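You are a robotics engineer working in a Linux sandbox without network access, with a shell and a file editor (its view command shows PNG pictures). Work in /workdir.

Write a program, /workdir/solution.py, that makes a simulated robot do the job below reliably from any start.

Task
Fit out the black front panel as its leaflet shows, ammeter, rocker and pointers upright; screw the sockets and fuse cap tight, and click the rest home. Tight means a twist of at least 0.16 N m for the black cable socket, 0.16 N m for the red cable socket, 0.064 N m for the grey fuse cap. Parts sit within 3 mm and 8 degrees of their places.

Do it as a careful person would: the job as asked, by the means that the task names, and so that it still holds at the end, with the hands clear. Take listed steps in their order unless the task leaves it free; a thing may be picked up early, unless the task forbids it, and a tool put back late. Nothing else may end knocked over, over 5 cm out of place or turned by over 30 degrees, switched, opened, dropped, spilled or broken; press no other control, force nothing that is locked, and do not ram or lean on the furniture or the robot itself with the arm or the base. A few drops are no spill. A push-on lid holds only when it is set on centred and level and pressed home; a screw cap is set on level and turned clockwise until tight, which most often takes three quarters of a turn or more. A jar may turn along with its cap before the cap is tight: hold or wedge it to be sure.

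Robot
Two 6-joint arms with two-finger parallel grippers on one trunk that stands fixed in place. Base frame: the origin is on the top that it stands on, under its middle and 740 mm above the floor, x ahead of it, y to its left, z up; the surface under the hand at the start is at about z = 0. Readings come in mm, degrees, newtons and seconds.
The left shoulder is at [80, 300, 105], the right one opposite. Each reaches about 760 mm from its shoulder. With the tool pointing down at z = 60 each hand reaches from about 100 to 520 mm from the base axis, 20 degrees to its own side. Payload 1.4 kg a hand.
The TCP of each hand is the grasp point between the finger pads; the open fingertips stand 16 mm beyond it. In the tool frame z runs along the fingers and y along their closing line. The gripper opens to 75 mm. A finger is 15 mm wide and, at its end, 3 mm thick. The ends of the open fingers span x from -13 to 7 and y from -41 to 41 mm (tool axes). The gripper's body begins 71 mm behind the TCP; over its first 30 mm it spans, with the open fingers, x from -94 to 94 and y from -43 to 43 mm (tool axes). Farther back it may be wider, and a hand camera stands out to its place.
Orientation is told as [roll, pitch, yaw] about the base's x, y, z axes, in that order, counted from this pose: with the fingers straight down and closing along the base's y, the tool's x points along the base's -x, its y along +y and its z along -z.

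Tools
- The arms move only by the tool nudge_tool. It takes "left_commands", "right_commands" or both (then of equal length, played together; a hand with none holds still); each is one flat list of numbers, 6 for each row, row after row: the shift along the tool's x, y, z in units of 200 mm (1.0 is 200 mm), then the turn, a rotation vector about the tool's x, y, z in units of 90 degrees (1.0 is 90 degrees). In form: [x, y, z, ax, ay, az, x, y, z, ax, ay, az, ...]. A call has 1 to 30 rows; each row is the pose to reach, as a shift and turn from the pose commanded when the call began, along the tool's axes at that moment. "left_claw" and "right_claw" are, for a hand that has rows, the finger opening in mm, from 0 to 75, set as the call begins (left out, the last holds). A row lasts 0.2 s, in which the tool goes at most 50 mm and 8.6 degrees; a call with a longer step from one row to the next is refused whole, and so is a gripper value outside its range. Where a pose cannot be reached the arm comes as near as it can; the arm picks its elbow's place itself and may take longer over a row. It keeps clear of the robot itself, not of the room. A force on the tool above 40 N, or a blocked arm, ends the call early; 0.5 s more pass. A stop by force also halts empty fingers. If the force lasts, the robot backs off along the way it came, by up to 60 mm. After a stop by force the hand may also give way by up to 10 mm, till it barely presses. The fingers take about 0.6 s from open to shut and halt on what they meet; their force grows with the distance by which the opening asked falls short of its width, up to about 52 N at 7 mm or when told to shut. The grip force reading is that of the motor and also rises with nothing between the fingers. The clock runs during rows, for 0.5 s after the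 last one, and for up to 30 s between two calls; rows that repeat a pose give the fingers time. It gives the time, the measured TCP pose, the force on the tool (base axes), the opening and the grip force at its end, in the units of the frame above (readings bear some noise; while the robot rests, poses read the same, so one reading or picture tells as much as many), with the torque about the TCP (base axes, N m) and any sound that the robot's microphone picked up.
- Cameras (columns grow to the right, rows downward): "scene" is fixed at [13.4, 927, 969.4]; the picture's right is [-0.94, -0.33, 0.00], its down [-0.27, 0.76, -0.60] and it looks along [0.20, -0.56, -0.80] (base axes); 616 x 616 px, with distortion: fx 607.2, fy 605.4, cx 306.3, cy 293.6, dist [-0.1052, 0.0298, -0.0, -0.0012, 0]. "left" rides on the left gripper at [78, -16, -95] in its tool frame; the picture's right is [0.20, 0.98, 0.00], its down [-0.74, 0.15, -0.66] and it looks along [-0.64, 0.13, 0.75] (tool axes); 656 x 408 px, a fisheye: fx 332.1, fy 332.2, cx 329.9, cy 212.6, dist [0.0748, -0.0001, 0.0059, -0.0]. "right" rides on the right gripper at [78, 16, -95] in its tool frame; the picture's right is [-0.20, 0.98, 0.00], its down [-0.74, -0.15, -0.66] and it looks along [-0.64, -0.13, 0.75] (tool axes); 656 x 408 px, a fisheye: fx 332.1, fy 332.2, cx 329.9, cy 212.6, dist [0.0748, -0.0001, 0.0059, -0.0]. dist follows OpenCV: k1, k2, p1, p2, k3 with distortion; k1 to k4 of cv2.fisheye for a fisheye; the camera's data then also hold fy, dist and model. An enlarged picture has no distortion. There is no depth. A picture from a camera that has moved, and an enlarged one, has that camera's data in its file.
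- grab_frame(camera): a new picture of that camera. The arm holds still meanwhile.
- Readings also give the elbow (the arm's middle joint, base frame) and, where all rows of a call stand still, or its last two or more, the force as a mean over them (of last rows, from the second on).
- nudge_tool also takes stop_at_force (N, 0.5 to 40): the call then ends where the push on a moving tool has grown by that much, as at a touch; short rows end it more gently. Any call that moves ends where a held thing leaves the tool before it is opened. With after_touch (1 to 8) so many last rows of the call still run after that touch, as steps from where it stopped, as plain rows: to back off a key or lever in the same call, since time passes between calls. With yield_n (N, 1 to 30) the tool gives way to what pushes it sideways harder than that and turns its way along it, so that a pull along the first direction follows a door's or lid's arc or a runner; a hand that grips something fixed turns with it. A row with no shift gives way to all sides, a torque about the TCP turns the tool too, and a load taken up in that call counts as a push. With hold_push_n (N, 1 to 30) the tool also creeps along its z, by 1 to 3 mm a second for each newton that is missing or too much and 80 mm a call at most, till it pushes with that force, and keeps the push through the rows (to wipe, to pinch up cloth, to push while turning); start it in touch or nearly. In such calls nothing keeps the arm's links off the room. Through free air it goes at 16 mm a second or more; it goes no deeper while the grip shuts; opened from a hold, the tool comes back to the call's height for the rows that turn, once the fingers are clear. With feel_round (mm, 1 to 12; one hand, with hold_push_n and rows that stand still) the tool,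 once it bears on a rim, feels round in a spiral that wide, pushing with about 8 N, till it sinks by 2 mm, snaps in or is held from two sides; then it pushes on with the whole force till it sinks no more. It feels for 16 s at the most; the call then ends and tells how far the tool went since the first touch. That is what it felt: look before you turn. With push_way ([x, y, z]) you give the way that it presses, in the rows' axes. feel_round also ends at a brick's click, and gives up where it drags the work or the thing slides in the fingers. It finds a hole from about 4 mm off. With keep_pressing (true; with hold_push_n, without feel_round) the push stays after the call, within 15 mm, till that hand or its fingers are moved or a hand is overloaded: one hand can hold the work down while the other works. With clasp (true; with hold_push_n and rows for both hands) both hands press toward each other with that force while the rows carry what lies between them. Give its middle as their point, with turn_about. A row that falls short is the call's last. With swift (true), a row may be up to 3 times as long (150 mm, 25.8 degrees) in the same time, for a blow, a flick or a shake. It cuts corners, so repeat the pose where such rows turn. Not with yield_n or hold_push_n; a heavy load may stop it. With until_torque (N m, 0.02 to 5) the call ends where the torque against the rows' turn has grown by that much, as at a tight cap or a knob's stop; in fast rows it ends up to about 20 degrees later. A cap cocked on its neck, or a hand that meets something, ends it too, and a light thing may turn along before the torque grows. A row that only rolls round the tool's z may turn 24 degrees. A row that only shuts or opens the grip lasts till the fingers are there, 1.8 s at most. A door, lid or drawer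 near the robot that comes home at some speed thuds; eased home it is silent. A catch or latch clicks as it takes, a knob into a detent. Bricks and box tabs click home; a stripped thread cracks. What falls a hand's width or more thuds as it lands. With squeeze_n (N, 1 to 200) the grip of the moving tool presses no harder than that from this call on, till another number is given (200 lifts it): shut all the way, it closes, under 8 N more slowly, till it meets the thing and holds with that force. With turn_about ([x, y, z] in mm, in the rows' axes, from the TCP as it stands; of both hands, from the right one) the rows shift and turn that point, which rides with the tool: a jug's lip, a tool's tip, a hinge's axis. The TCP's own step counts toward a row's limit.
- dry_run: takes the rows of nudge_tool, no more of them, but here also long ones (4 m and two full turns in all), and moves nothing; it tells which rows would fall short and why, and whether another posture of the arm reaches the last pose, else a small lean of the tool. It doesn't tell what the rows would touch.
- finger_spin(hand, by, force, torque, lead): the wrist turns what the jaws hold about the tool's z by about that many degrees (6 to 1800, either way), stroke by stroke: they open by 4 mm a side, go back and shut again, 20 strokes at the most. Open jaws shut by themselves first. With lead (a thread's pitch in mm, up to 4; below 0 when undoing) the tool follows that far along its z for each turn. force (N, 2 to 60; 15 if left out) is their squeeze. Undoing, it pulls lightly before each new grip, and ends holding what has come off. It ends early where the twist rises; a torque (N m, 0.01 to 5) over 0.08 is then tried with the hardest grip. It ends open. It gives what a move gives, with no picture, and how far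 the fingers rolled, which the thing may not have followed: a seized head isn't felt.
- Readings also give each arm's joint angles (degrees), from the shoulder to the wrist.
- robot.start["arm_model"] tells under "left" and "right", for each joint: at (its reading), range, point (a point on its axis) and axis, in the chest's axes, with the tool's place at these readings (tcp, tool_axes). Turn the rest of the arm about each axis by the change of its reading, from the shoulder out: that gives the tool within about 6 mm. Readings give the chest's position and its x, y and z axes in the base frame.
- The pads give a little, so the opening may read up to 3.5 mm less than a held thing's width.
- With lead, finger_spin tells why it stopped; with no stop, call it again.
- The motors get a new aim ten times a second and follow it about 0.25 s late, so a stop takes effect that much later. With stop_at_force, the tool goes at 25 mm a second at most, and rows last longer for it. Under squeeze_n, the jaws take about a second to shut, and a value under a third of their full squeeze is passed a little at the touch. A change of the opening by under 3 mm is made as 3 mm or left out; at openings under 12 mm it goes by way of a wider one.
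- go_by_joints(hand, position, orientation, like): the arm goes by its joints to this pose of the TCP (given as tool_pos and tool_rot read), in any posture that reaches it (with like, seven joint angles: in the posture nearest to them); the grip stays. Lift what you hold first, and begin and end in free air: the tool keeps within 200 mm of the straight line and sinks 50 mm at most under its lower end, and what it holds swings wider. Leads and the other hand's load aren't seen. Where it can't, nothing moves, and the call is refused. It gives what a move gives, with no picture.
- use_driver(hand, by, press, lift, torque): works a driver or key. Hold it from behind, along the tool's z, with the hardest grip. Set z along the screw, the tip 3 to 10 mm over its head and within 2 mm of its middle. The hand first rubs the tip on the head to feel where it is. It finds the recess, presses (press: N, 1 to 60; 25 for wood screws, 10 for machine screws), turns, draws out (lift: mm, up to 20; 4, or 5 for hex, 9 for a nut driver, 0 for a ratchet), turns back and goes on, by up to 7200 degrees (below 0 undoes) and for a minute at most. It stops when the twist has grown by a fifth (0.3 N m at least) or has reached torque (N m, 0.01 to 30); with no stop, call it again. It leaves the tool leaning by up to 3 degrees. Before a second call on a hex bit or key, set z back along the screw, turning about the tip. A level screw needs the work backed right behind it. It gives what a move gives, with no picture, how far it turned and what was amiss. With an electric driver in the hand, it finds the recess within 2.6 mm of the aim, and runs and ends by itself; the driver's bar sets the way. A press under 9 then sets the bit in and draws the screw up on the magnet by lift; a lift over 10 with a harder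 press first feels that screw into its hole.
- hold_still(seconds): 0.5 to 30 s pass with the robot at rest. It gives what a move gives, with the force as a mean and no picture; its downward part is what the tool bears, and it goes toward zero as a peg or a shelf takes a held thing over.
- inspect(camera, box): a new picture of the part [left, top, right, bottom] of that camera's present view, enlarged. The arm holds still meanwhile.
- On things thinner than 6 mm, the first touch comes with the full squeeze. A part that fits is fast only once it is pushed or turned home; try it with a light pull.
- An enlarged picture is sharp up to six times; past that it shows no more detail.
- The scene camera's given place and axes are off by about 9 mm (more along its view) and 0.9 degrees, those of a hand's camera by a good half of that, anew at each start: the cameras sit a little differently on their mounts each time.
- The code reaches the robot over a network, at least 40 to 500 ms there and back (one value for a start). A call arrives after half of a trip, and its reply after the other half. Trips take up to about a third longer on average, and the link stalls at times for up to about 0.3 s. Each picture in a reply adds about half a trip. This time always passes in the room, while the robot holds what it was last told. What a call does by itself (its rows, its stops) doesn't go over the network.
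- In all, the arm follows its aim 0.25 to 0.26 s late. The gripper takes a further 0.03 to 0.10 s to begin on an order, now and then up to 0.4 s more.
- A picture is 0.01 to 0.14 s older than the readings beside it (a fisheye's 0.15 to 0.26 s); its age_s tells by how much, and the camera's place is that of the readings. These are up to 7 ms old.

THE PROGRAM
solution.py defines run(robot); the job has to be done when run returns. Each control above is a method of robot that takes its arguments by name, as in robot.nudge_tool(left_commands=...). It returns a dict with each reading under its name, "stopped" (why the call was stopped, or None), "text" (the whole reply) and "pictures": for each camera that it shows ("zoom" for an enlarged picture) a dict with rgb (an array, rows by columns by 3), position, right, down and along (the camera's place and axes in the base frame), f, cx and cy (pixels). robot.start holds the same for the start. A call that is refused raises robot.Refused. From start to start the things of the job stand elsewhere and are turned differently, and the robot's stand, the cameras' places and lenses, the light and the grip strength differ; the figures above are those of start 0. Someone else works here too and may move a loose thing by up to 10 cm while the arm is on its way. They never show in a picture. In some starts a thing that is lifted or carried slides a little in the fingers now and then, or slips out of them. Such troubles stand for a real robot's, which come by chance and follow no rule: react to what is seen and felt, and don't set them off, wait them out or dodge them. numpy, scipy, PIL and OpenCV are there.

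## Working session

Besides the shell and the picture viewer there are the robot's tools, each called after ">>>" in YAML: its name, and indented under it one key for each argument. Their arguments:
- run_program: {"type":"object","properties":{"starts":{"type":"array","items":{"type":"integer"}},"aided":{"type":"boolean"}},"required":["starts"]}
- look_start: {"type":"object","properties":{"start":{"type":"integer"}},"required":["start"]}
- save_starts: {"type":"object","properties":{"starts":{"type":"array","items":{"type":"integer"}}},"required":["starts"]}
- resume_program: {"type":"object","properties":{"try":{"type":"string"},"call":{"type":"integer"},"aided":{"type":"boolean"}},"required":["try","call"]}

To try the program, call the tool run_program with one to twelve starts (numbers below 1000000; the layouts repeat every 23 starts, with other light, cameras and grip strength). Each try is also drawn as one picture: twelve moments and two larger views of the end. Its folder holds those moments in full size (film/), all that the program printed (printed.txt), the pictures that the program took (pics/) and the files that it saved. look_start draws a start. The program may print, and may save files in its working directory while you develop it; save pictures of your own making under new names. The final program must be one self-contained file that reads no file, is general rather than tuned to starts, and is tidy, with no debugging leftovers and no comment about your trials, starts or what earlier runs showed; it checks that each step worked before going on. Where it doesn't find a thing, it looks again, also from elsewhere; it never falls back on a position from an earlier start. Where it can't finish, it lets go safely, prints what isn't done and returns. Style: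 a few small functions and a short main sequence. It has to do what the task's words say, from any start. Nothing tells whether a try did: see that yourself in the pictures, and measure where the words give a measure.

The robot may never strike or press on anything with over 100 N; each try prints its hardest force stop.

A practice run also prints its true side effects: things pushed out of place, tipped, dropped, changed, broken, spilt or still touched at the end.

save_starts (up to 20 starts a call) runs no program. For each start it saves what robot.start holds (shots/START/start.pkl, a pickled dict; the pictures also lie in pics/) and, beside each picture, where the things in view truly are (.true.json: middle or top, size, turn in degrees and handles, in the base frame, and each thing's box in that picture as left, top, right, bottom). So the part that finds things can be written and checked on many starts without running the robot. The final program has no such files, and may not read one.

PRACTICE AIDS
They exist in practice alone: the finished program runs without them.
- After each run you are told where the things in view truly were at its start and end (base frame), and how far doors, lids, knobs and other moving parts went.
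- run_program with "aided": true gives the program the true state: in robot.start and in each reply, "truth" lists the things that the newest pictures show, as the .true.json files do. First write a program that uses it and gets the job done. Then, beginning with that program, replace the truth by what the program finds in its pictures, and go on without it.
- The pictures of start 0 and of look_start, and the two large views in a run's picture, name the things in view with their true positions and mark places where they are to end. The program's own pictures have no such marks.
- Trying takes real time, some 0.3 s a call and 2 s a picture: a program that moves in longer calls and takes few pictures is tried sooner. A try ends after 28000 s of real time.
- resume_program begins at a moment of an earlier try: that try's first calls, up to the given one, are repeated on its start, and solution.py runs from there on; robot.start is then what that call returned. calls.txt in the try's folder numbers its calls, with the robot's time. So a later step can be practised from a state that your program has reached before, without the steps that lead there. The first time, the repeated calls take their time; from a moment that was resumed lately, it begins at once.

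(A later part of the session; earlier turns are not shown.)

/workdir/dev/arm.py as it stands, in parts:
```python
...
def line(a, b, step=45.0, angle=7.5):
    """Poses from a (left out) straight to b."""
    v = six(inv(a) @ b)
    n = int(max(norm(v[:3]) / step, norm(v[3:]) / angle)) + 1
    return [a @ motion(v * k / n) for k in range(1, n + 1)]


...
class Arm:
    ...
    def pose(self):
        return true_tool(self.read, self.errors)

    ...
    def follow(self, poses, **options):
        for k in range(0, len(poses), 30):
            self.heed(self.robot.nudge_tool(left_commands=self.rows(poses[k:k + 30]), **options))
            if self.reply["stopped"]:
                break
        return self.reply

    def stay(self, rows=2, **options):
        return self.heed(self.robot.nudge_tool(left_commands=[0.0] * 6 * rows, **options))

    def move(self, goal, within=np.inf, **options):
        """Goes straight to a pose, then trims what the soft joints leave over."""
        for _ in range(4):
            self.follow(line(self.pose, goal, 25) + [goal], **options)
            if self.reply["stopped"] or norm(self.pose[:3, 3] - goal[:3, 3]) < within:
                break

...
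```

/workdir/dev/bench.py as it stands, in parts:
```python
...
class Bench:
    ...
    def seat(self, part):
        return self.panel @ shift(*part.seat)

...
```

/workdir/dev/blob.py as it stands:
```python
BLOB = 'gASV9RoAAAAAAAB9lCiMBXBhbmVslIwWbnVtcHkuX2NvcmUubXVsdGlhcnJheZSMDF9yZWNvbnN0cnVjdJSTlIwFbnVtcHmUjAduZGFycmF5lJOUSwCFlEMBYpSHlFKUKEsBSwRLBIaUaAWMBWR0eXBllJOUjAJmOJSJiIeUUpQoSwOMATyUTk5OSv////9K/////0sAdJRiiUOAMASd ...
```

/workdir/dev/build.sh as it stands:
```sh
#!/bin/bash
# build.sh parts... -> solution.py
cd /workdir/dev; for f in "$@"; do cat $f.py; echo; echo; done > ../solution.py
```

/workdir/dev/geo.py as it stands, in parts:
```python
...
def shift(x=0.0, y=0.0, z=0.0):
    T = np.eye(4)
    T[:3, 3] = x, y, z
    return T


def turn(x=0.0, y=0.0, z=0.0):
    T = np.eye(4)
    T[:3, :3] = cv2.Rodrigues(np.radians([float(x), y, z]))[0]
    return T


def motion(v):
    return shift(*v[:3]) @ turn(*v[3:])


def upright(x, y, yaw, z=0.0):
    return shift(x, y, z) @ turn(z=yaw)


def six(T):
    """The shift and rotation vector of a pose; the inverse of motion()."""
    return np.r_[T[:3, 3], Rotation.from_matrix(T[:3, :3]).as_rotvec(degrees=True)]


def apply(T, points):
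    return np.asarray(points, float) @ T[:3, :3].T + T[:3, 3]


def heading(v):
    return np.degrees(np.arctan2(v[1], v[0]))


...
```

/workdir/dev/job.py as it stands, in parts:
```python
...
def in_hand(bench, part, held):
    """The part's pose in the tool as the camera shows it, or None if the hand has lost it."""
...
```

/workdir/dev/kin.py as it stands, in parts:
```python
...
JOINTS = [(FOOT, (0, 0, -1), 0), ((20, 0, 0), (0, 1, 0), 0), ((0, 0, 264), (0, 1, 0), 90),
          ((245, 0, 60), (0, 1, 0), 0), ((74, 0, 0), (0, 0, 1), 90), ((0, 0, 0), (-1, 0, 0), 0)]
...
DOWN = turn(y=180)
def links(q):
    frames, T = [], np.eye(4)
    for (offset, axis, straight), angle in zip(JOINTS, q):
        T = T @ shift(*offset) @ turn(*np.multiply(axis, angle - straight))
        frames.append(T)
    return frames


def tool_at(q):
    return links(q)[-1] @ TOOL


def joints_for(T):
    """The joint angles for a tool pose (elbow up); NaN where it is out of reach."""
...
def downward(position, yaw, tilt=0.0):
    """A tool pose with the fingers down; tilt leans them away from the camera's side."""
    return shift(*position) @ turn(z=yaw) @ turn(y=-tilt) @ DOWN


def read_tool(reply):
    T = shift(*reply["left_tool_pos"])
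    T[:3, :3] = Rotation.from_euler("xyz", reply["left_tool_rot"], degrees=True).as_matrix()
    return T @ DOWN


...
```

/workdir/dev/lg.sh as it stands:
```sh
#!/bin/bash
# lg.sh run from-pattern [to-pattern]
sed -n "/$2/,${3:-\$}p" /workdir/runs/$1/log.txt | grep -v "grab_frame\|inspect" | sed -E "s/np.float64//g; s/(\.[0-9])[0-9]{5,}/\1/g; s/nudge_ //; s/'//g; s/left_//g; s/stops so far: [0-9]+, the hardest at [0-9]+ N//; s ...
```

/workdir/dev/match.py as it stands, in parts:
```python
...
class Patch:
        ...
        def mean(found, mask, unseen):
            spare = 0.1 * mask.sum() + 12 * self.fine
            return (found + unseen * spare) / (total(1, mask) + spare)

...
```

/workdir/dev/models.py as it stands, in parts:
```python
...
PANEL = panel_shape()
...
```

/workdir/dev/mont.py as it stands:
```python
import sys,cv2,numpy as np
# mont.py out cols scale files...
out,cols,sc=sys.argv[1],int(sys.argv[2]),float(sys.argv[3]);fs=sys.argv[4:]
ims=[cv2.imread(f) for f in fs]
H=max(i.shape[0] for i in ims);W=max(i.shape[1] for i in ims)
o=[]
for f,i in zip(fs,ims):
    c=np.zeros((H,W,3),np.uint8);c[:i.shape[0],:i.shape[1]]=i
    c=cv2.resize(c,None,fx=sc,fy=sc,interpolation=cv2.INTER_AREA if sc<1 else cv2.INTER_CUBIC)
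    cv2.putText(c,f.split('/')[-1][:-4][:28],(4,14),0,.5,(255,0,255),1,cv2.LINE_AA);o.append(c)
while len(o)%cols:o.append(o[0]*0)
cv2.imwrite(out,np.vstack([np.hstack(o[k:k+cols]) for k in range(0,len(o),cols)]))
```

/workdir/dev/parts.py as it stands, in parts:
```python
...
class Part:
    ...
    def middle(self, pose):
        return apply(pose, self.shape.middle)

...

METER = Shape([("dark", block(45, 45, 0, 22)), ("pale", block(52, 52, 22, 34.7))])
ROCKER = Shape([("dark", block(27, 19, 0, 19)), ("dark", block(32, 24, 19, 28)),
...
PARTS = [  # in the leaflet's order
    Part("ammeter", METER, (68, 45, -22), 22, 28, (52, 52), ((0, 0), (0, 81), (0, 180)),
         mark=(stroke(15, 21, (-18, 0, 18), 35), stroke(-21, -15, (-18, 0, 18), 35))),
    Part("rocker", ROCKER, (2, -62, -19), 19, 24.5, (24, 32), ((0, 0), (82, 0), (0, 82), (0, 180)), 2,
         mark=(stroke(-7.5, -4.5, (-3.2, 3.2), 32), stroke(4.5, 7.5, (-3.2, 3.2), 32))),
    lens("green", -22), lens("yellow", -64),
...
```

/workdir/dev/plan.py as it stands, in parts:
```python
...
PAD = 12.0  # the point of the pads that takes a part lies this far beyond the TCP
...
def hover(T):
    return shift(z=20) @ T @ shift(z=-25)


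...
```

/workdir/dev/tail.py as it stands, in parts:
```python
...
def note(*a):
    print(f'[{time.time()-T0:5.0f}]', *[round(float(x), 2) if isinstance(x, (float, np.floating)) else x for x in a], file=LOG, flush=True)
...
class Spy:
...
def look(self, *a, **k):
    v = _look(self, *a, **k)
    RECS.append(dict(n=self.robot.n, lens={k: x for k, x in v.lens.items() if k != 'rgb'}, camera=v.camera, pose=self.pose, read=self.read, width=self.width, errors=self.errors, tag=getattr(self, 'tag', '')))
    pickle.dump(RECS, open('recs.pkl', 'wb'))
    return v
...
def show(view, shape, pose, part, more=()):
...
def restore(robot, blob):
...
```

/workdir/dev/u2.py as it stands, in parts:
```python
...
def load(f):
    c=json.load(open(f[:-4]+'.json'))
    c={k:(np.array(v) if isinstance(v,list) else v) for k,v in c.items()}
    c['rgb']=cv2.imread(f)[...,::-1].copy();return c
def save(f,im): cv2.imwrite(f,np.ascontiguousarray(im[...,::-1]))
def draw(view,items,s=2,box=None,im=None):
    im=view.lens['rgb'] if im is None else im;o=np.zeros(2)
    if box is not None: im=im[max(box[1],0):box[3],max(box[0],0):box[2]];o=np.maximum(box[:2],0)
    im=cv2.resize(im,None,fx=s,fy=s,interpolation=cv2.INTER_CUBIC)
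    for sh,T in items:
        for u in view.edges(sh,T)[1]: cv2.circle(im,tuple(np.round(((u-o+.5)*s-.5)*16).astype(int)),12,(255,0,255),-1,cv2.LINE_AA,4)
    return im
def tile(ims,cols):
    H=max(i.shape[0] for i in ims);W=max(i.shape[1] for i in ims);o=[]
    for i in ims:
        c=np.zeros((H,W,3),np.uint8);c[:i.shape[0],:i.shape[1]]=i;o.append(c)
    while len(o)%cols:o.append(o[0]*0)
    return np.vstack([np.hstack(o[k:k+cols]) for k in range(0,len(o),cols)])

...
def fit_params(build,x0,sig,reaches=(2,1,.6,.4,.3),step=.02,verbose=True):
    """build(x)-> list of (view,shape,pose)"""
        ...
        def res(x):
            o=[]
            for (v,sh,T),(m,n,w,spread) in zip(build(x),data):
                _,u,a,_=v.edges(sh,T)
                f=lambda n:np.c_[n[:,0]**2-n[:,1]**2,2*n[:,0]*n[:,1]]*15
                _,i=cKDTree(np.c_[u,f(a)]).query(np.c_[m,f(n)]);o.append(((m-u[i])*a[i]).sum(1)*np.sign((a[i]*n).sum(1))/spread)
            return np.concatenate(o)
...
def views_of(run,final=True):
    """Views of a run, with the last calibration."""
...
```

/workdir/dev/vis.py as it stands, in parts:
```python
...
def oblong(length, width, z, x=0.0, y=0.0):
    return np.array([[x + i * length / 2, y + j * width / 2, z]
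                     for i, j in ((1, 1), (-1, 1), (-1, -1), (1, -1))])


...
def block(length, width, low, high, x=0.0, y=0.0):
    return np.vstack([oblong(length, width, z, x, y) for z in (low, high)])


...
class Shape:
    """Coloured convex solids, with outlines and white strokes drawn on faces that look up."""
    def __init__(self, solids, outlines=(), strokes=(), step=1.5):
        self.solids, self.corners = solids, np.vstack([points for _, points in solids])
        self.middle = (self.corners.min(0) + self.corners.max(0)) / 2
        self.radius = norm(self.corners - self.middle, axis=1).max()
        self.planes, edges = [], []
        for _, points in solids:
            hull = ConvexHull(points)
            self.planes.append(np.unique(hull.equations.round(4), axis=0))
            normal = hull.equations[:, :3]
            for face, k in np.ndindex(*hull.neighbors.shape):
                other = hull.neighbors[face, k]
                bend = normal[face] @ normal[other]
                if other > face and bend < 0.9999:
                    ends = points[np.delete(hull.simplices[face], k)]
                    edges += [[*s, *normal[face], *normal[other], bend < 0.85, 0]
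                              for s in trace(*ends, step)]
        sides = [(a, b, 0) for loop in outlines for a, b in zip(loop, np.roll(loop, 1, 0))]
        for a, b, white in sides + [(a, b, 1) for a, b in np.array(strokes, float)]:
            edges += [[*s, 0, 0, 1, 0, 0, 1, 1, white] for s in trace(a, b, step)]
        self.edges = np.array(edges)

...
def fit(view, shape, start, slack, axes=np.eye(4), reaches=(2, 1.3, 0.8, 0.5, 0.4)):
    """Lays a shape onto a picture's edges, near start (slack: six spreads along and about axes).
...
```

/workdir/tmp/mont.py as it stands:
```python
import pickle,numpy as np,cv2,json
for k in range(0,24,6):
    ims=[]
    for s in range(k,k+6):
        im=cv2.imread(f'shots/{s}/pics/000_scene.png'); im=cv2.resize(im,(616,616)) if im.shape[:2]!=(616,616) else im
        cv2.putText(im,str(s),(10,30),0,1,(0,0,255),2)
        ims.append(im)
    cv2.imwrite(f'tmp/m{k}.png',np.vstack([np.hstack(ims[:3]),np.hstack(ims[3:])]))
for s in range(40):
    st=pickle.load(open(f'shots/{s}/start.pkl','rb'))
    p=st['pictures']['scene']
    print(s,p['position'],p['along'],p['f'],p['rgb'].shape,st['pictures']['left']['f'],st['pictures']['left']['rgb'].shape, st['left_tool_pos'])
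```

```bash
cd /workdir; cat > tmp/i1.py <<'EOF'
exec(open('/workdir/dev/u2.py').read())
C=[c for c in pickle.load(open('runs/015_start5/calls.pkl','rb')) if c[1]=='nudge_tool']
def jac(q):
    T=tool_at(q);J=[]
    for F,(_,ax,_) in zip(links(q),JOINTS):
        a=F[:3,:3]@ax;J.append(np.r_[np.cross(a,T[:3,3]-F[:3,3])/1000,a])
    return np.array(J)
cmd=read_tool(C[0][3]);Q=[];D=[];TAU=[]
for n,name,k,r in C[1:]:
    cmd=cmd@motion(np.array(k['left_commands'][-6:])*(200,200,200,90,90,90))
    q=joints_for(read_tool(r));Q.append(q);D.append(joints_for(cmd)-q);TAU.append(jac(q)@np.r_[r['left_ft_force'],r['left_torque']])
Q,D,TAU=map(np.array,(Q,D,TAU));dQ=np.diff(Q,axis=0,prepend=Q[:1])
for i in range(24): print(len(C[i+1][2]['left_commands'])//6,dQ[i],D[i],TAU[i])
for j in range(6):
    a=np.polyfit(np.radians(D[:,j]),TAU[:,j],1);res=TAU[:,j]-np.polyval(a,np.radians(D[:,j]))
    up,dn=dQ[:,j]>.15,dQ[:,j]<-.15
    print(j,a,res.std().round(3),'up',D[up,j].mean().round(2),D[up,j].std().round(2),'dn',D[dn,j].mean().round(2),D[dn,j].std().round(2),'tau',TAU[up,j].mean().round(2),TAU[dn,j].mean().round(2))
print(C[3][3]['text'])
P=pickle.load(open('runs/014_start5/state046.pkl','rb'))['panel']
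for v in views_of('015_start5',False):
    T,s=fit(v,PANEL,P,(3,3,3,1,1,1),reaches=(2,1,.5,.5));print(v.n,apply(inv(P)@T,(68,45,0))-(68,45,0),six(inv(P)@T)[3:],round(s,2))
EOF
python tmp/i1.py
```

```text
1 [0. 0. 0. 0. 0. 0.] [-0.16  0.09 -0.83  0.61  0.04 -0.03] [-0.02  0.95  0.89  0.29  0.03  0.07]
3 [-0.03  0.01  0.   -0.01 -0.   -0.03] [-0.14  0.08 -0.84  0.63  0.05 -0.01] [ 0.12  0.75  0.58  0.07 -0.02  0.03]
2 [ 0.22  0.02 -0.17  0.26  0.9   0.12] [ 0.16 -0.2  -0.14  0.31  0.48  0.26] [-0.15  0.98  1.32  0.72  0.05  0.05]
1 [ 0.08  0.02 -0.23  0.22 -0.   -0.02] [-0.02 -0.44  0.34 -0.32  0.42  0.29] [-0.46 -0.21 -1.3  -1.25  0.19 -0.18]
2 [ 2.96  0.07  0.15 -1.28  3.65 -0.  ] [ 0.17  0.15  0.27 -0.12  0.66  0.35] [-0.11  0.22  0.   -0.14  0.02 -0.01]
1 [ 0.06 -0.59  2.23 -1.52  0.5  -0.75] [ 0.06 -1.05  1.   -0.76  0.46 -0.07] [ 0.06  0.24 -0.46 -0.65 -0.06 -0.  ]
2 [ 0.01 -0.68  0.77 -0.63  0.   -0.17] [ 0.12 -0.27  0.13 -0.02  0.26 -0.2 ] [-0.17  0.03 -0.34 -0.34  0.06 -0.04]
1 [ 0.11  2.67 -5.72  4.25  0.93  0.97] [ 0.13  0.61 -0.74  0.51  0.53  0.59] [-0.44  1.13  1.67  1.    0.07  0.04]
2 [ 0.26  0.36 -0.09 -0.02  0.2   0.15] [ 0.1  -0.01  0.15 -0.04  0.34  0.06] [-0.31  1.12  2.17  1.59 -0.02  0.08]
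1 [-0.07  0.12 -0.17  0.08 -0.11 -0.27] [ 0.   -0.1   0.3  -0.39  0.11 -0.12] [-0.18  0.6   0.76  0.41  0.03  0.03]
2 [-0.92  1.79 -1.62  2.04 -4.12  1.75] [-0.28  0.56 -0.88  0.67 -0.15  0.17] [ 0.01  0.78  1.4   0.97 -0.    0.01]
1 [ 0.13  1.64 -2.78  2.11 -0.52  0.41] [-0.13  0.31 -0.25  0.14  0.05  0.49] [-0.25 -0.37 -1.21 -1.09  0.13 -0.12]
3 [-0.09 -0.06  0.15 -0.09  0.    0.01] [-0.04  0.37 -0.39  0.22  0.05  0.48] [ 0.24  0.26  0.17 -0.   -0.08 -0.03]
2 [-0.12  0.03 -0.01 -0.09 -0.44  0.07] [-0.12  0.29 -0.19 -0.09 -0.01  0.24] [ 0.23  0.63  0.81  0.5  -0.08  0.02]
1 [ 0.46 -5.73  9.31 -6.01  4.72 -1.49] [ 0.26 -0.65  0.81 -0.42  0.8   0.01] [-0.35 -0.43 -1.26 -1.    0.19 -0.09]
2 [-0.03 -0.14  0.5   0.    0.87  0.36] [ 0.12 -0.29  0.24 -0.13  0.65  0.18] [-0.02  0.44 -0.19 -0.52 -0.01 -0.05]
1 [ 0.11 -0.69  1.31 -0.9   0.23  0.11] [ 0.21 -0.05 -0.2   0.12  0.71  0.43] [ 0.01 -0.25 -1.38 -1.24  0.04 -0.09]
2 [ 0.71 -1.67  0.96 -1.73 -0.02  2.66] [-0.06 -0.42  0.26 -0.3   0.1   0.22] [ 0.07  0.2   0.02 -0.12  0.02 -0.04]
1 [-0.22  0.5  -1.63  0.94 -0.47 -0.01] [-0.09  0.27 -0.2   0.06  0.05  0.15] [-0.19  0.78  1.77  1.31  0.06  0.01]
2 [ 0.    0.01 -0.05  0.04  0.02  0.2 ] [-0.12  0.08  0.27 -0.27  0.16  0.19] [-0.    0.26  0.58  0.44 -0.01 -0.02]
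1 [-0.19 -1.39  3.82 -1.96 -0.59 -2.19] [-0.23 -0.68  0.3  -0.14  0.08 -0.29] [ 0.06  0.69  0.61  0.16 -0.03  0.06]
2 [ 0.17 -0.34  0.09  0.03  0.02 -0.13] [-0.02 -0.43  0.28  0.14  0.4   0.32] [-0.27 -0.   -0.44 -0.46  0.14 -0.09]
1 [-0.05  0.13 -0.19  0.15  0.03  0.05] [-0.05 -0.62  0.66 -0.26  0.45  0.3 ] [ 0.43  0.05  0.03 -0.02 -0.18  0.05]
3 [-0.01 -0.1   0.15 -0.14 -0.03 -0.01] [-0.04 -0.52  0.51 -0.13  0.48  0.31] [ 0.04  0.08 -0.05 -0.13 -0.02 -0.01]
0 [-33.18  -0.06] 0.221 up 0.09 0.1 dn -0.17 0.13 tau -0.15 0.05
1 [18.44  0.29] 0.417 up 0.31 0.33 dn -0.47 0.25 tau 0.43 -0.04
2 [-50.85   0.12] 0.858 up 0.26 0.36 dn -0.25 0.44 tau -0.56 0.5
3 [52.43 -0.06] 0.675 up 0.2 0.31 dn -0.12 0.28 tau 0.27 -0.56
4 [ 5.22 -0.  ] 0.092 up 0.51 0.16 dn 0.01 0.11 tau 0.06 0.01
5 [-5.07  0.01] 0.06 up 0.3 0.13 dn -0.11 0.15 tau -0.04 0.01
clock: 97.4
left_tool_pos: [439.4, 397.3, 105.8]
left_tool_rot: [-2.1, -5.2, -5.2]
left_ft_force: [-3.3, -0.5, -2.7]
left_torque: [0.01, -0.02, 0.02]
left_width: 51.3
left_grip_force: 35.5
left_joint angles: [-13.9, 33.1, 0.0, 65.4, 77.3, 86.3, -19.1]
left_elbow: [220.1, 339.0, 326.1]
right_tool_pos: [396.5, -296.7, 123.2]
right_tool_rot: [0.3, 1.4, 0.0]
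right_ft_force: [0.2, -0.3, 0.1]
right_torque: [-0.04, -0.01, -0.02]
right_width: 75.1
right_grip_force: 0.0
right_joint angles: [0.4, 25.8, 0.0, 73.5, 82.1, 89.7, 0.4]
right_elbow: [195.0, -299.0, 343.0]
left joints allow a turn about the tool's z of: [100.0, -140.0]
chest position: [-0.0, 0.1, 105.1]
chest axes: [[1.0, 0.0, 0.0], [0.0, 1.0, 0.0], [0.0, 0.0, 1.0]]
4 [-2.56  2.36  0.06] [-0.97 -0.06  1.5 ] 0.21
10 [-1.77  0.15  0.57] [0.02 0.22 0.08] 0.12
15 [ 2.41 -1.01 -0.55] [ 0.31 -1.   -0.46] 0.34
21 [ 1.88  1.6  -1.02] [0.38 0.67 0.75] 0.23
26 [ 0.03 -0.64  1.26] [ 0.58 -0.33 -0.26] 0.19
31 [ 2.16 -0.28 -2.89] [-0.08  0.19  0.34] 0.15
37 [-0.95 -1.02  0.73] [-0.51 -0.41  0.51] 0.23
42 [-0.24  0.58  0.7 ] [ 0.04 -0.38 -0.36] 0.17
48 [-0.26 -0.92  0.26] [-0.04 -0.04  0.01] 0.11
53 [ 2.94 -0.13 -0.1 ] [ 0.26  0.47 -1.35] 0.31
58 [ 0.13 -0.4   0.34] [ 0.03 -0.1   0.33] 0.19
64 [-0.41  0.62  0.43] [-0.19 -0.56 -0.04] 0.19
69 [0.26 0.51 1.54] [-0.03  0.04 -0.38] 0.12
```

```bash
cd /workdir; python - <<'EOF'
s=open('dev/u2.py').read()
s=s.replace("    V=[];E=","    files=files[-len(recs):]\n    V=[];E=")
open('dev/u2.py','w').write(s)
EOF
cat > tmp/f4.py <<'EOF'
exec(open('/workdir/dev/u2.py').read())
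P=pickle.load(open('runs/014_start5/state046.pkl','rb'))['panel']
p=PARTS[0];items=[]
H=None
for v in views_of('015_start5',False):
    T=v.pose@shift(-4.86,0,0)@inv(downward((0,0,28),0,10)@shift(z=-PAD))@shift(4.86,0,0) if H is None else v.pose@H
    T,s0=fit(v,p.shape,T,(3,3,3,3,3,3),reaches=(3,2,1,.5,.5));H=inv(v.pose)@T
    v.screens.append((p.shape,T))
    T,s=fit(v,PANEL,P,(3,3,3,1,1,1),reaches=(2,1,.5,.5));print(v.n,apply(inv(P)@T,(68,45,0))-(68,45,0),six(inv(P)@T)[3:],round(s,2),six(inv(DOWN)@H),round(s0,2))
g=lambda V,n:[v for v in V if v.n==n][0]
A,B,C=views_of('014_start5'),views_of('014_start15'),views_of('014_start6')
PB=pickle.load(open('runs/014_start15/state031.pkl','rb'))['panel']
L=[(g(A,33),upright(433.3,514.8,-28.9)),(g(A,41),g(A,41).pose@H),(g(B,34),upright(319.6,412.8,17.5,-3)),(g(B,37),upright(320.5,409.2,17.2,-1)),(g(C,33),upright(396.2,590.1,33.2))]
L=[(v,fit(v,p.shape,T,(3,3,3,1,1,3))[0]) for v,T in L]
def build(x):
    sh=Shape([("dark", block(x[0],x[0], 0, x[1])), ("pale", block(52, 52, x[1], x[2]))])
    return [(v,sh,T@motion(x[3+6*i:9+6*i])) for i,(v,T) in enumerate(L)]
x=fit_params(build,np.r_[44,22,34.7,np.zeros(6*len(L))],np.r_[1,1,1,np.tile([3,3,3,1,1,2],len(L))],reaches=(1,.6,.4),verbose=False);print(x[:3],x[3:].reshape(-1,6))
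v,sh,T=build(x)[1];a=draw(v,[(sh,T)],1,(150,180,560,560));v,sh,T=build(x)[3];save('tmp/a.png',tile([a,draw(v,[(sh,T)],1,(100,100,560,560))],2))
EOF
python tmp/f4.py
```

```text
4 [0.54 0.99 0.66] [ 0.04 -0.27  0.19] 0.85 [  4.89  -0.35 -39.2    0.34  11.91   0.62] 0.32
10 [ 0.75 -0.71  0.47] [ 0.18 -0.29 -0.14] 0.85 [  5.04  -0.89 -38.84  -0.28  11.41   0.01] 0.34
15 [ 0.86 -0.48  0.51] [ 0.13 -0.18 -0.01] 0.91 [  5.66  -0.93 -38.52  -0.29  10.21  -0.09] 0.32
21 [ 1.52 -0.43  0.76] [ 0.25 -0.39 -0.1 ] 0.92 [  5.49  -0.93 -38.56  -0.32  10.5   -0.03] 0.3
26 [ 0.9  -0.03  0.28] [ 0.03 -0.2   0.08] 0.9 [  5.47  -0.95 -38.59  -0.36  10.57  -0.09] 0.33
31 [0.6  0.12 0.42] [ 0.12 -0.17  0.06] 0.89 [  5.36  -0.88 -38.65  -0.29  10.77   0.03] 0.31
37 [0.63 0.29 0.79] [-0.1  -0.22  0.48] 0.82 [  5.45  -0.92 -38.66  -0.31  10.66  -0.02] 0.32
42 [0.53 0.89 0.14] [ 0.2  -0.12  0.09] 0.83 [  5.94  -1.19 -38.32  -0.62   9.64  -0.32] 0.31
48 [0.65 0.54 0.55] [ 0.11 -0.2   0.18] 0.89 [  5.8   -1.03 -38.48  -0.46   9.97  -0.19] 0.33
53 [ 1.94 -0.09  0.23] [ 0.12 -0.5  -0.03] 0.88 [  5.85  -1.07 -38.39  -0.51   9.84  -0.25] 0.31
58 [0.77 0.14 0.4 ] [ 0.05 -0.17  0.24] 0.81 [  6.37  -1.36 -38.16  -0.86   8.88  -0.51] 0.29
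64 [ 0.79 -0.17  0.46] [ 0.09 -0.22 -0.01] 0.91 [  6.61  -1.47 -38.02  -0.97   8.41  -0.67] 0.34
69 [ 1.03 -0.07  0.55] [ 0.47 -0.38 -0.31] 0.86 [ 11.09  -1.55 -39.04  -0.6    2.57  -0.18] 0.43
[44.58 23.31 34.58] [[-0.08  0.23  0.12  0.4  -1.04  0.1 ]
 [-0.21 -0.23  0.5  -0.36 -1.35 -0.23]
 [ 0.62 -0.27  0.61  0.63 -0.98 -0.25]
 [ 0.24  0.19  0.16 -0.52 -0.43  0.1 ]
 [ 0.37  0.03 -0.1  -0.83 -0.65  0.19]]
```

View /workdir/tmp/a.png

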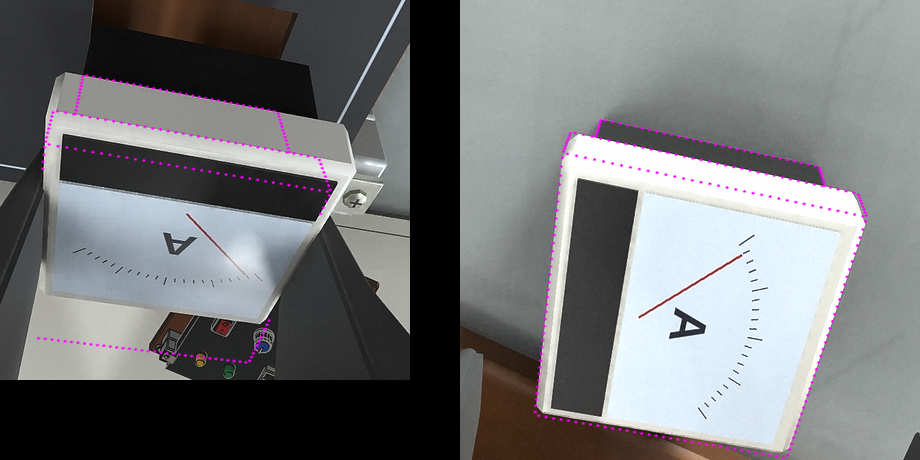

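```bash
cd /workdir; cat > tmp/f4.py <<'EOF'
exec(open('/workdir/dev/u2.py').read())
p=PARTS[0]
g=lambda V,n:[v for v in V if v.n==n][0]
A,B,C=views_of('014_start5'),views_of('014_start15'),views_of('014_start6')
PA,PB=[pickle.load(open(f'runs/014_start{s}/state031.pkl','rb'))['panel'] for s in (5,15)]
L=[(g(A,33),upright(433.3,514.8,-28.9)),(g(A,41),g(A,41).pose@DOWN@motion([-4.86+2,.5,-39.5,0,10,0])),(g(B,34),upright(319.6,412.8,17.5,-3)),(g(B,37),upright(320.5,409.2,17.2,-1)),(g(C,33),upright(396.2,590.1,33.2)),(g(B,55),PB@shift(68,46,-23))]
L=[(v,fit(v,p.shape,T,(3,3,3,1,1,3),reaches=(4,3,2,1,.5,.5))[0]) for v,T in L]
def mk(x):
    b=x[3];t=34.6
    sh=Shape([("dark", block(x[0],x[0], 0, x[1])), ("pale", np.vstack([block(52-2*b, 52-2*b, x[1], t),block(52,52-2*b,x[1]+x[2],t-b),block(52-2*b,52,x[1]+x[2],t-b)]))],
      [oblong(x[4],x[5],t+.2,x[6]),oblong(x[7],x[5],t+.2,x[6]-x[4]/2+x[7]/2)],[((0,0,-500),(0,1,-500))])
    return sh
N=8
def build(x):
    sh=mk(x);return [(v,sh,T@motion(x[N+6*i:N+6+6*i])) for i,(v,T) in enumerate(L)]
x=fit_params(build,np.r_[44,22,1.2,1.3,46,46,0,10,np.zeros(6*len(L))],np.r_[1,1,1,1,2,2,1,2,np.tile([3,3,3,1,1,2],len(L))],reaches=(2,1,.6,.4,.3),verbose=False);print(x[:N],x[N:].reshape(-1,6))
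o=build(x);print([six(T) for v,s,T in o]);print(six(inv(PB)@o[-1][2]),six(DOWN@inv(o[1][0].pose)@o[1][2]))
v,sh,T=o[1];a=draw(v,[(sh,T)],1,(150,180,560,560));v,sh,T=o[3];save('tmp/a.png',tile([a,draw(v,[(sh,T)],1,(130,180,540,560))],2))
EOF
python tmp/f4.py
```

```text
[43.93 21.81  1.01  1.52 44.97 45.94 -0.52 10.01] [[-1.63 -0.01  1.61 -0.01  0.38  0.01]
 [-2.73 -0.28  3.14 -0.06  1.55 -0.1 ]
 [-0.08 -0.76  0.5  -0.71  0.21  0.08]
 [ 0.06  1.22  1.7   0.74 -0.1   0.01]
 [ 0.18  1.13  1.46  0.5  -0.29  0.11]
 [-0.36  0.44  2.24 -1.69  0.51 -0.34]]
[array([432.1 , 515.62,   2.01,   0.53,  -0.39, -28.87]), array([464.63, 390.13,  67.53,   0.62,  -0.41,  -0.19]), array([319.78, 412.36,  -2.77,   0.36,  -0.11,  17.58]), array([320.4 , 410.21,   0.88,   0.11,  -0.4 ,  17.24]), array([395.88, 591.05,   2.05,  -0.08,  -0.66,  33.32]), array([377.61, 297.61,  28.95,   0.12,  -0.04,  -0.73])]
[ 68.49  46.26 -21.05   0.12  -0.04  -0.23] [ -3.44   0.34 -36.27   0.48  10.04   0.34]
```

View /workdir/tmp/a.png

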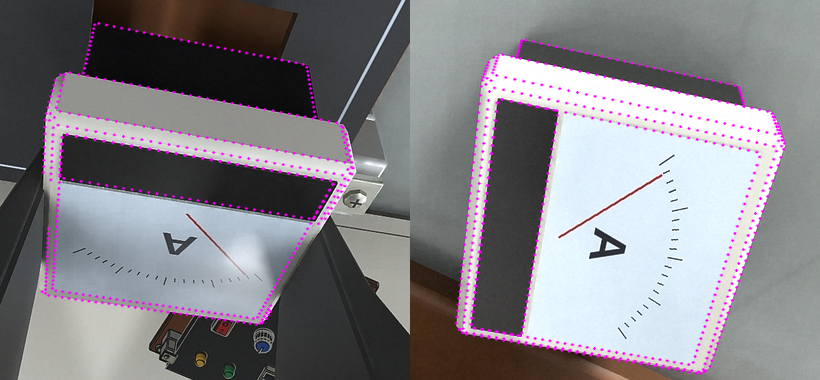

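```bash
cd /workdir; python - <<'EOF'
s=open('dev/parts.py').read()
s=s.replace('''METER = Shape([("dark", block(45, 45, 0, 22)), ("pale", block(52, 52, 22, 34.7))])''',
'''METER = Shape([("dark", block(44, 44, 0, 22)),
               ("pale", np.vstack([block(49, 49, 22, 34.6), block(52, 49, 23, 33.1), block(49, 52, 23, 33.1)]))],
              [oblong(45.5, 46, 34.8, -0.3), oblong(10, 46, 34.8, -18)])''')
open('dev/parts.py','w').write(s)
s=open('dev/vis.py').read()
s=s.replace("for a, b in np.array(strokes, float)]","for a, b in np.array(strokes, float)]")
open('dev/vis.py','w').write(s)
EOF
cat > dev/e8.py <<'EOF'
def run(robot):
    robot = Spy(robot); bench = restore(robot, BLOB); arm = bench.arm; part = PARTS[0]
    home = bench.seat(part); held = DOWN @ motion([-3.44, .34, -36.27, .48, 10.04, .34])
    held = in_hand(bench, part, held)
    rim = shift(z=part.travel) @ home; u = np.array([1, 1]) / 1.414
    def at(aside, up, tilt): return rim @ shift(*(aside * u), up) @ turn(tilt * u[1], -tilt * u[0]) @ inv(held)
    def where(s): note(s, six(inv(rim) @ arm.pose @ held))
    def go(*keys, **k):
        poses = [T for a, b in zip([arm.pose, *keys], keys) for T in line(a, b, 4, 3)]
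        arm.follow(poses + poses[-1:], **k)
    arm.move(at(3.5, 7, 7), 1.2); where('above')
    base = arm.pose
    go(at(3.5, -8, 7)); where('dipped'); arm.look(part.middle(rim), 50)
    go(shift(*(rim[:3, :2] @ (-13 * u))) @ arm.pose); where('dragged'); arm.look(part.middle(rim), 50)
    go(arm.pose @ held @ turn(-7 * u[1], 7 * u[0]) @ inv(held)); where('righted')
    go(shift(*(rim[:3, :2] @ (6 * u)), -12) @ arm.pose); where('sunk')
    down = (arm.pose[:3, :3].T @ (0, 0, -1)).round(3).tolist()
    for f in (10, 20, 25, 30):
        arm.stay(12, hold_push_n=f, push_way=down); where('at')
        if 'click' in arm.reply['text']: break
    arm.stay(8, hold_push_n=1, push_way=down); where('eased')
    arm.stay(3, left_claw=arm.width + 10); where('open')
    arm.move(hover(arm.pose), 3)
    view = arm.look(part.middle(home), 50)
    pose, sup = fit(view, part.shape, home, (1, 1, 5, 2, 2, 3)); note('seen', six(inv(home) @ pose), sup); show(view, part.shape, pose, part)
EOF
dev/build.sh geo kin vis models parts match arm panel bench plan job tail blob e8
```

```text
(no output)
```

>>> resume_program:
  try: "014_start5"
  call: 46

```text
start 5: the program crashed; ended at 100 s after 8 calls; force stops 0; side effects: fp meter is still touched; picture: runs/016_start5/film.png
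truly, at the start (base frame, mm): ammeter middle [411.0, 520.0, 18.0], turned -119.0 degrees; mains rocker middle [412.0, 22.0, 12.0], turned 61.0 degrees; green lamp lens middle [384.0, 215.0, 8.0], turned -121.0 degrees; yellow lamp lens middle [256.0, 199.0, 8.0], turned 88.0 degrees; black cable socket middle [150.0, 494.0, 17.0], turned 100.0 degrees; red cable socket middle [215.0, 257.0, 17.0], turned -114.0 degrees; grey fuse cap middle [269.0, 556.0, 10.0], turned 68.0 degrees; red pointer knob middle [218.0, 344.0, 11.0], turned -173.0 degrees; blue pointer knob middle [416.0, 114.0, 11.0], turned 34.0 degrees; red guard knob middle [270.0, -335.0, 9.0], turned 180.0 degrees; red scrap tray middle [350.0, -440.0, 15.0], turned -90.0 degrees; clear roller guard middle [265.0, -215.0, 6.0], turned -90.0 degrees; panel leaflet middle [620.0, 352.0, 133.0], turned -90.0 degrees; drive leaflet middle [629.0, -225.0, 133.0], turned -90.0 degrees; yellow roller knob middle [390.0, -55.0, 9.0], turned 180.0 degrees; worn drive roller middle [460.0, -55.0, 6.0], turned -90.0 degrees
truly, at the end (base frame, mm): ammeter middle [442.0, 394.0, 60.0], turned -90.0 degrees; mains rocker middle [412.0, 22.0, 12.0], turned 61.0 degrees; green lamp lens middle [384.0, 215.0, 8.0], turned -121.0 degrees; yellow lamp lens middle [256.0, 199.0, 8.0], turned 88.0 degrees; black cable socket middle [150.0, 494.0, 17.0], turned 100.0 degrees; red cable socket middle [215.0, 257.0, 17.0], turned -114.0 degrees; grey fuse cap middle [269.0, 556.0, 10.0], turned 68.0 degrees; red pointer knob middle [218.0, 344.0, 11.0], turned -173.0 degrees; blue pointer knob middle [416.0, 114.0, 11.0], turned 34.0 degrees; red guard knob middle [270.0, -335.0, 9.0], turned 180.0 degrees;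 panel leaflet middle [620.0, 352.0, 133.0], turned -90.0 degrees; red scrap tray middle [350.0, -440.0, 15.0], turned -90.0 degrees; clear roller guard middle [265.0, -215.0, 6.0], turned -90.0 degrees; drive leaflet middle [629.0, -225.0, 133.0], turned -90.0 degrees; yellow roller knob middle [390.0, -55.0, 9.0], turned 180.0 degrees; worn drive roller middle [460.0, -55.0, 6.0], turned -90.0 degrees
Traceback (most recent call last):
  File "solution.py", line 1157, in run
    go(shift(*(rim[:3, :2] @ (6 * u)), -12) @ arm.pose); where('sunk')
       ~~~~~^^^^^^^^^^^^^^^^^^^^^^^^^^^^^^^
TypeError: shift() takes from 0 to 3 positional arguments but 4 were given
```

```bash
cd /workdir; dev/lg.sh $(ls runs | tail -1) "in hand"
```

```text
in hand [-0.61 -0.6 1.05 -0.38 -0.55 -0.17] 0.64
#3 2 t 94.3 [442.2 391.1 88.2] F [2.1 1.1 0.2] Tz 0.0 w 51.3 36.0 
above [ 3.23 1.42 6.55 4.36 -4.82 -0.28]
#4 5 t 96.0 [440.2 391.8 82.5] F [3.2 1.2 6.1] Tz 0.0 w 51.3 36.0 
dipped [ 1.43 2.71 0.94 5.48 -5.12 0.06]
#6 5 t 97.8 [439.2 389.2 81.9] F [1.9 1.4 2.6] Tz -0.05 w 51.3 35.8 
dragged [ 1.55 0.53 1.16 6.59 -7.13 0.11]
#8 4 t 99.5 [440.9 390.1 76.6] F [-1.4 -1.0 -1.9] Tz 0.0 w 51.3 35.8 
righted [ 0.47 -0.84 -6.13 1.78 -1.98 0.17]
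```

```bash
cd /workdir; sed -i 's/go(shift(\*(rim\[:3, :2\] @ (6 \* u)), -12)/go(shift(*(rim[:2, :2] @ (3 * u)), -12)/' dev/e8.py; dev/build.sh geo kin vis models parts match arm panel bench plan job tail blob e8
```

```text
(no output)
```

>>> resume_program:
  try: "014_start5"
  call: 46

```text
start 5: the program ran to its end; ended at 123 s after 21 calls; force stops 0; side effects: none; picture: runs/017_start5/film.png
truly, at the start (base frame, mm): ammeter middle [411.0, 520.0, 18.0], turned -119.0 degrees; mains rocker middle [412.0, 22.0, 12.0], turned 61.0 degrees; green lamp lens middle [384.0, 215.0, 8.0], turned -121.0 degrees; yellow lamp lens middle [256.0, 199.0, 8.0], turned 88.0 degrees; black cable socket middle [150.0, 494.0, 17.0], turned 100.0 degrees; red cable socket middle [215.0, 257.0, 17.0], turned -114.0 degrees; grey fuse cap middle [269.0, 556.0, 10.0], turned 68.0 degrees; red pointer knob middle [218.0, 344.0, 11.0], turned -173.0 degrees; blue pointer knob middle [416.0, 114.0, 11.0], turned 34.0 degrees; red guard knob middle [270.0, -335.0, 9.0], turned 180.0 degrees; red scrap tray middle [350.0, -440.0, 15.0], turned -90.0 degrees; clear roller guard middle [265.0, -215.0, 6.0], turned -90.0 degrees; panel leaflet middle [620.0, 352.0, 133.0], turned -90.0 degrees; drive leaflet middle [629.0, -225.0, 133.0], turned -90.0 degrees; yellow roller knob middle [390.0, -55.0, 9.0], turned 180.0 degrees; worn drive roller middle [460.0, -55.0, 6.0], turned -90.0 degrees
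truly, at the end (base frame, mm): ammeter middle [443.0, 395.0, 47.0], turned -91.0 degrees; mains rocker middle [412.0, 22.0, 12.0], turned 61.0 degrees; green lamp lens middle [384.0, 215.0, 8.0], turned -121.0 degrees; yellow lamp lens middle [256.0, 199.0, 8.0], turned 88.0 degrees; black cable socket middle [150.0, 494.0, 17.0], turned 100.0 degrees; red cable socket middle [215.0, 257.0, 17.0], turned -114.0 degrees; grey fuse cap middle [269.0, 556.0, 10.0], turned 68.0 degrees; red pointer knob middle [218.0, 344.0, 11.0], turned -173.0 degrees; blue pointer knob middle [416.0, 114.0, 11.0], turned 34.0 degrees; red guard knob middle [270.0, -335.0, 9.0], turned 180.0 degrees; panel leaflet middle [620.0, 352.0, 133.0], turned -90.0 degrees; red scrap tray middle [350.0, -440.0, 15.0], turned -90.0 degrees; clear roller guard middle [265.0, -215.0, 6.0], turned -90.0 degrees; drive leaflet middle [629.0, -225.0, 133.0], turned -90.0 degrees; yellow roller knob middle [390.0, -55.0, 9.0], turned 180.0 degrees; worn drive roller middle [460.0, -55.0, 6.0], turned -90.0 degrees
```

```bash
cd /workdir; dev/lg.sh $(ls runs | tail -1) "righted"
```

```text
righted [ 0.43 -0.18 -5.79 1.63 -1.55 0.24]
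#11 5 t 103.1 [441.6 390.7 68.3] F [0.3 1.0 0.4] Tz 0.0 w 51.3 35.6 
sunk [ 0.76 -0.4 -14.74 1.38 -1.14 0.19]
#12 12 {hold_push_n: 10} t 106.2 [441.2 390.4 64.9] F [3.1 1.8 8.9] Tz -0.04 w 51.3 35.1 
at [ 1.06 -0.86 -17.67 1. -2.29 0.12]
#13 12 {hold_push_n: 20} t 109.2 [440.6 390.3 63.9] F [0.1 0.9 18.8] Tz -0.08 w 51.3 36.0 
at [ 1.65 -0.94 -17.82 0.94 -4.37 0.11]
#14 12 {hold_push_n: 25} t 112.2 [440.2 390.4 63.2] F [-3.3 1.8 24.1] Tz -0.14 w 51.3 35.7 
at [ 1.86 -0.85 -18.07 0.86 -5.46 0.2 ]
#15 12 {hold_push_n: 30} t 115.3 [438.2 390.3 58.1] F [-3.7 1.5 29.4] Tz -0.17 w 51.3 35.1 
at [ 0.05 -1.07 -23.04 0.56 -5.73 0.13]
#16 8 {hold_push_n: 1} t 117.5 [440.8 390.6 63.9] F [-4.1 0.7 8.8] Tz 0.0 w 51.3 35.9 
eased [ 1.71 -0.89 -17.9 0.38 -4.13 0.2 ]
#17 3 {claw: 61.3} t 119.0 [440.9 394.2 65.1] F [-3.0 0.9 9.5] Tz -0.06 w 61.2 0.0 
open [ 1.43 3.4 -16.99 1.51 -3.52 0.42]
#18 3 t 120.2 [433.4 390.5 82.5] F [-1.7 0.5 -1.4] Tz 0.02 w 61.5 0.0 
#19 3 t 121.4 [436.6 391.8 106.7] F [-1.8 0.1 -1.0] Tz -0.02 w 61.5 0.0 
#20 2 t 122.5 [436.7 392.7 111.1] F [2.1 -0.4 0.7] Tz -0.02 w 61.5 0.0 
seen [ 0.28 -0.26 2.45 0.17 -0.28 -0.35] 0.45
```

```bash
cd /workdir; python - <<'EOF'
import pickle
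C=pickle.load(open('runs/017_start5/calls.pkl','rb'))
for c in C[13:16]: print(c[0],[k for k in c[3] if not k.startswith(('left','right'))],c[3]['left_joint angles'],c[3]['left_torque'],c[3]['left_tool_rot'],[l for l in c[3]['text'].split('\n') if not l.startswith(('left_','right','chest'))])
EOF
ls runs/017_start5/film runs/017_start5/pics | tr '\n' ' '; cat runs/017_start5/printed.txt | head; python dev/mont.py tmp/a.png 2 0.8 $(ls runs/017_start5/pics/*zoom.png | tail -1) $(ls runs/017_start5/film/*.png | tail -1)
```

```text
14 ['stopped', 'text', 'clock', 'chest position', 'chest axes'] [-12.1, 27.0, 0.0, 84.2, 58.7, 88.6, -17.0] [-0.65, -0.07, -0.14] [1.7, -10.0, -5.2] ['clock: 112.2', "left joints allow a turn about the tool's z of: [100.0, -140.0]"]
15 ['stopped', 'text', 'clock', 'chest position', 'chest axes'] [-12.2, 26.6, 0.0, 86.0, 57.2, 88.3, -17.1] [-0.75, -0.02, -0.17] [1.4, -10.3, -5.2] ['clock: 115.3', "left joints allow a turn about the tool's z of: [100.0, -140.0]"]
16 ['stopped', 'text', 'clock', 'chest position', 'chest axes'] [-12.1, 28.5, 0.0, 81.8, 61.0, 88.5, -17.0] [-0.24, -0.04, 0.0] [1.1, -8.7, -5.1] ['clock: 117.5', "left joints allow a turn about the tool's z of: [100.0, -140.0]"]
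runs/017_start5/film: 00_92s.png 01_92s.png 02_98s.png 03_98s.png 04_106s.png 05_106s.png 06_112s.png 07_112s.png 08_119s.png 09_119s.png 10_123s.png 11_123s.png  runs/017_start5/pics: 061_left.json 061_left.png 062_zoom.json 062_zoom.png 068_zoom.json 068_zoom.png 070_zoom.json 070_zoom.png 085_zoom.json 085_zoom.png 
```

View /workdir/tmp/a.png

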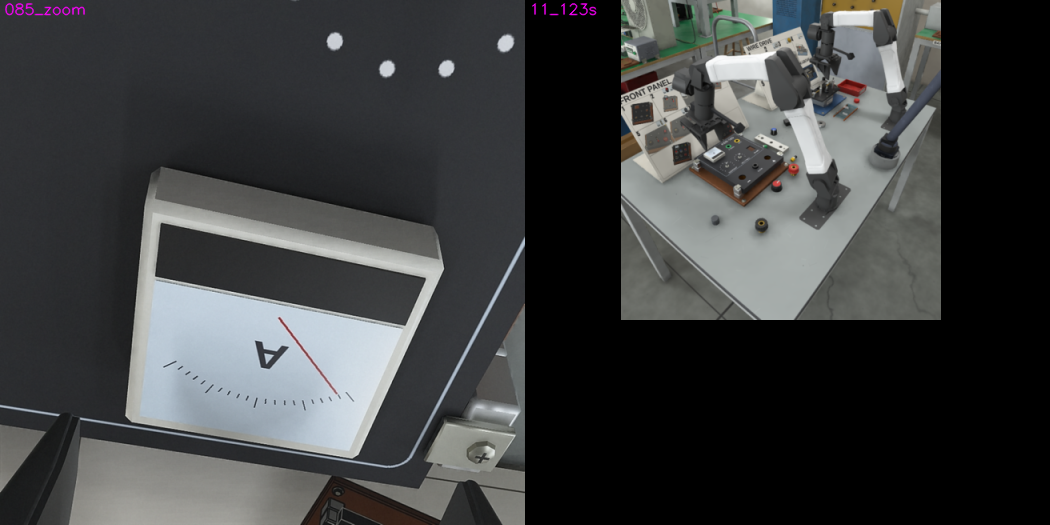

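```bash
cd /workdir; tail -2 runs/017_start5/calls.txt; cat > dev/e8.py <<'EOF'
def run(robot):
    robot = Spy(robot); bench = restore(robot, BLOB); arm = bench.arm; part = PARTS[0]
    home = bench.seat(part); top = apply(home, (0, 0, 34.6))
    tool = downward(top, heading(home[:, 0]), 0) @ shift(z=-16)
    def where(s): note(s, six(inv(tool) @ arm.pose))
    arm.move(shift(z=10) @ tool, 1.5, left_claw=0, squeeze_n=10); where('over')
    arm.move(shift(z=-2) @ tool); where('touch')
    for f in (6, 10, 14, 18, 22, 26, 30, 30):
        arm.stay(8, hold_push_n=f); where('at')
        if 'click' in arm.reply['text']: print(arm.reply['text']); break
    arm.move(shift(z=40) @ tool, 3)
    view = arm.look(part.middle(home), 50)
    pose, sup = fit(view, part.shape, home, (1, 1, 5, 2, 2, 3)); note('seen', six(inv(home) @ pose), sup); show(view, part.shape, pose, part)
EOF
dev/build.sh geo kin vis models parts match arm panel bench plan job tail blob e8
```

```text
66 122.5 s nudge_tool
67 122.6 s inspect
```

>>> resume_program:
  try: "017_start5"
  call: 66

```text
start 5: the program ran to its end; ended at 151 s after 19 calls; force stops 0; side effects: fp meter is still touched; picture: runs/018_start5/film.png
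truly, at the start (base frame, mm): ammeter middle [411.0, 520.0, 18.0], turned -119.0 degrees; mains rocker middle [412.0, 22.0, 12.0], turned 61.0 degrees; green lamp lens middle [384.0, 215.0, 8.0], turned -121.0 degrees; yellow lamp lens middle [256.0, 199.0, 8.0], turned 88.0 degrees; black cable socket middle [150.0, 494.0, 17.0], turned 100.0 degrees; red cable socket middle [215.0, 257.0, 17.0], turned -114.0 degrees; grey fuse cap middle [269.0, 556.0, 10.0], turned 68.0 degrees; red pointer knob middle [218.0, 344.0, 11.0], turned -173.0 degrees; blue pointer knob middle [416.0, 114.0, 11.0], turned 34.0 degrees; red guard knob middle [270.0, -335.0, 9.0], turned 180.0 degrees; red scrap tray middle [350.0, -440.0, 15.0], turned -90.0 degrees; clear roller guard middle [265.0, -215.0, 6.0], turned -90.0 degrees; panel leaflet middle [620.0, 352.0, 133.0], turned -90.0 degrees; drive leaflet middle [629.0, -225.0, 133.0], turned -90.0 degrees; yellow roller knob middle [390.0, -55.0, 9.0], turned 180.0 degrees; worn drive roller middle [460.0, -55.0, 6.0], turned -90.0 degrees
truly, at the end (base frame, mm): panel fuse middle [220.0, 99.0, 19.0], turned -127.0 degrees; ammeter middle [443.0, 395.0, 46.0], turned -90.0 degrees; mains rocker middle [412.0, 22.0, 12.0], turned 61.0 degrees; green lamp lens middle [384.0, 215.0, 8.0], turned -121.0 degrees; yellow lamp lens middle [256.0, 199.0, 8.0], turned 88.0 degrees; black cable socket middle [150.0, 494.0, 17.0], turned 100.0 degrees; red cable socket middle [215.0, 257.0, 17.0], turned -114.0 degrees; grey fuse cap middle [269.0, 556.0, 10.0], turned 68.0 degrees; red pointer knob middle [218.0, 344.0, 11.0], turned -173.0 degrees; blue pointer knob middle [416.0, 114.0, 11.0], turned 34.0 degrees; panel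 leaflet middle [620.0, 352.0, 133.0], turned -90.0 degrees; red guard knob middle [270.0, -335.0, 9.0], turned 180.0 degrees; red scrap tray middle [350.0, -440.0, 15.0], turned -90.0 degrees; clear roller guard middle [265.0, -215.0, 6.0], turned -90.0 degrees; drive leaflet middle [629.0, -225.0, 133.0], turned -90.0 degrees; yellow roller knob middle [390.0, -55.0, 9.0], turned 180.0 degrees
```

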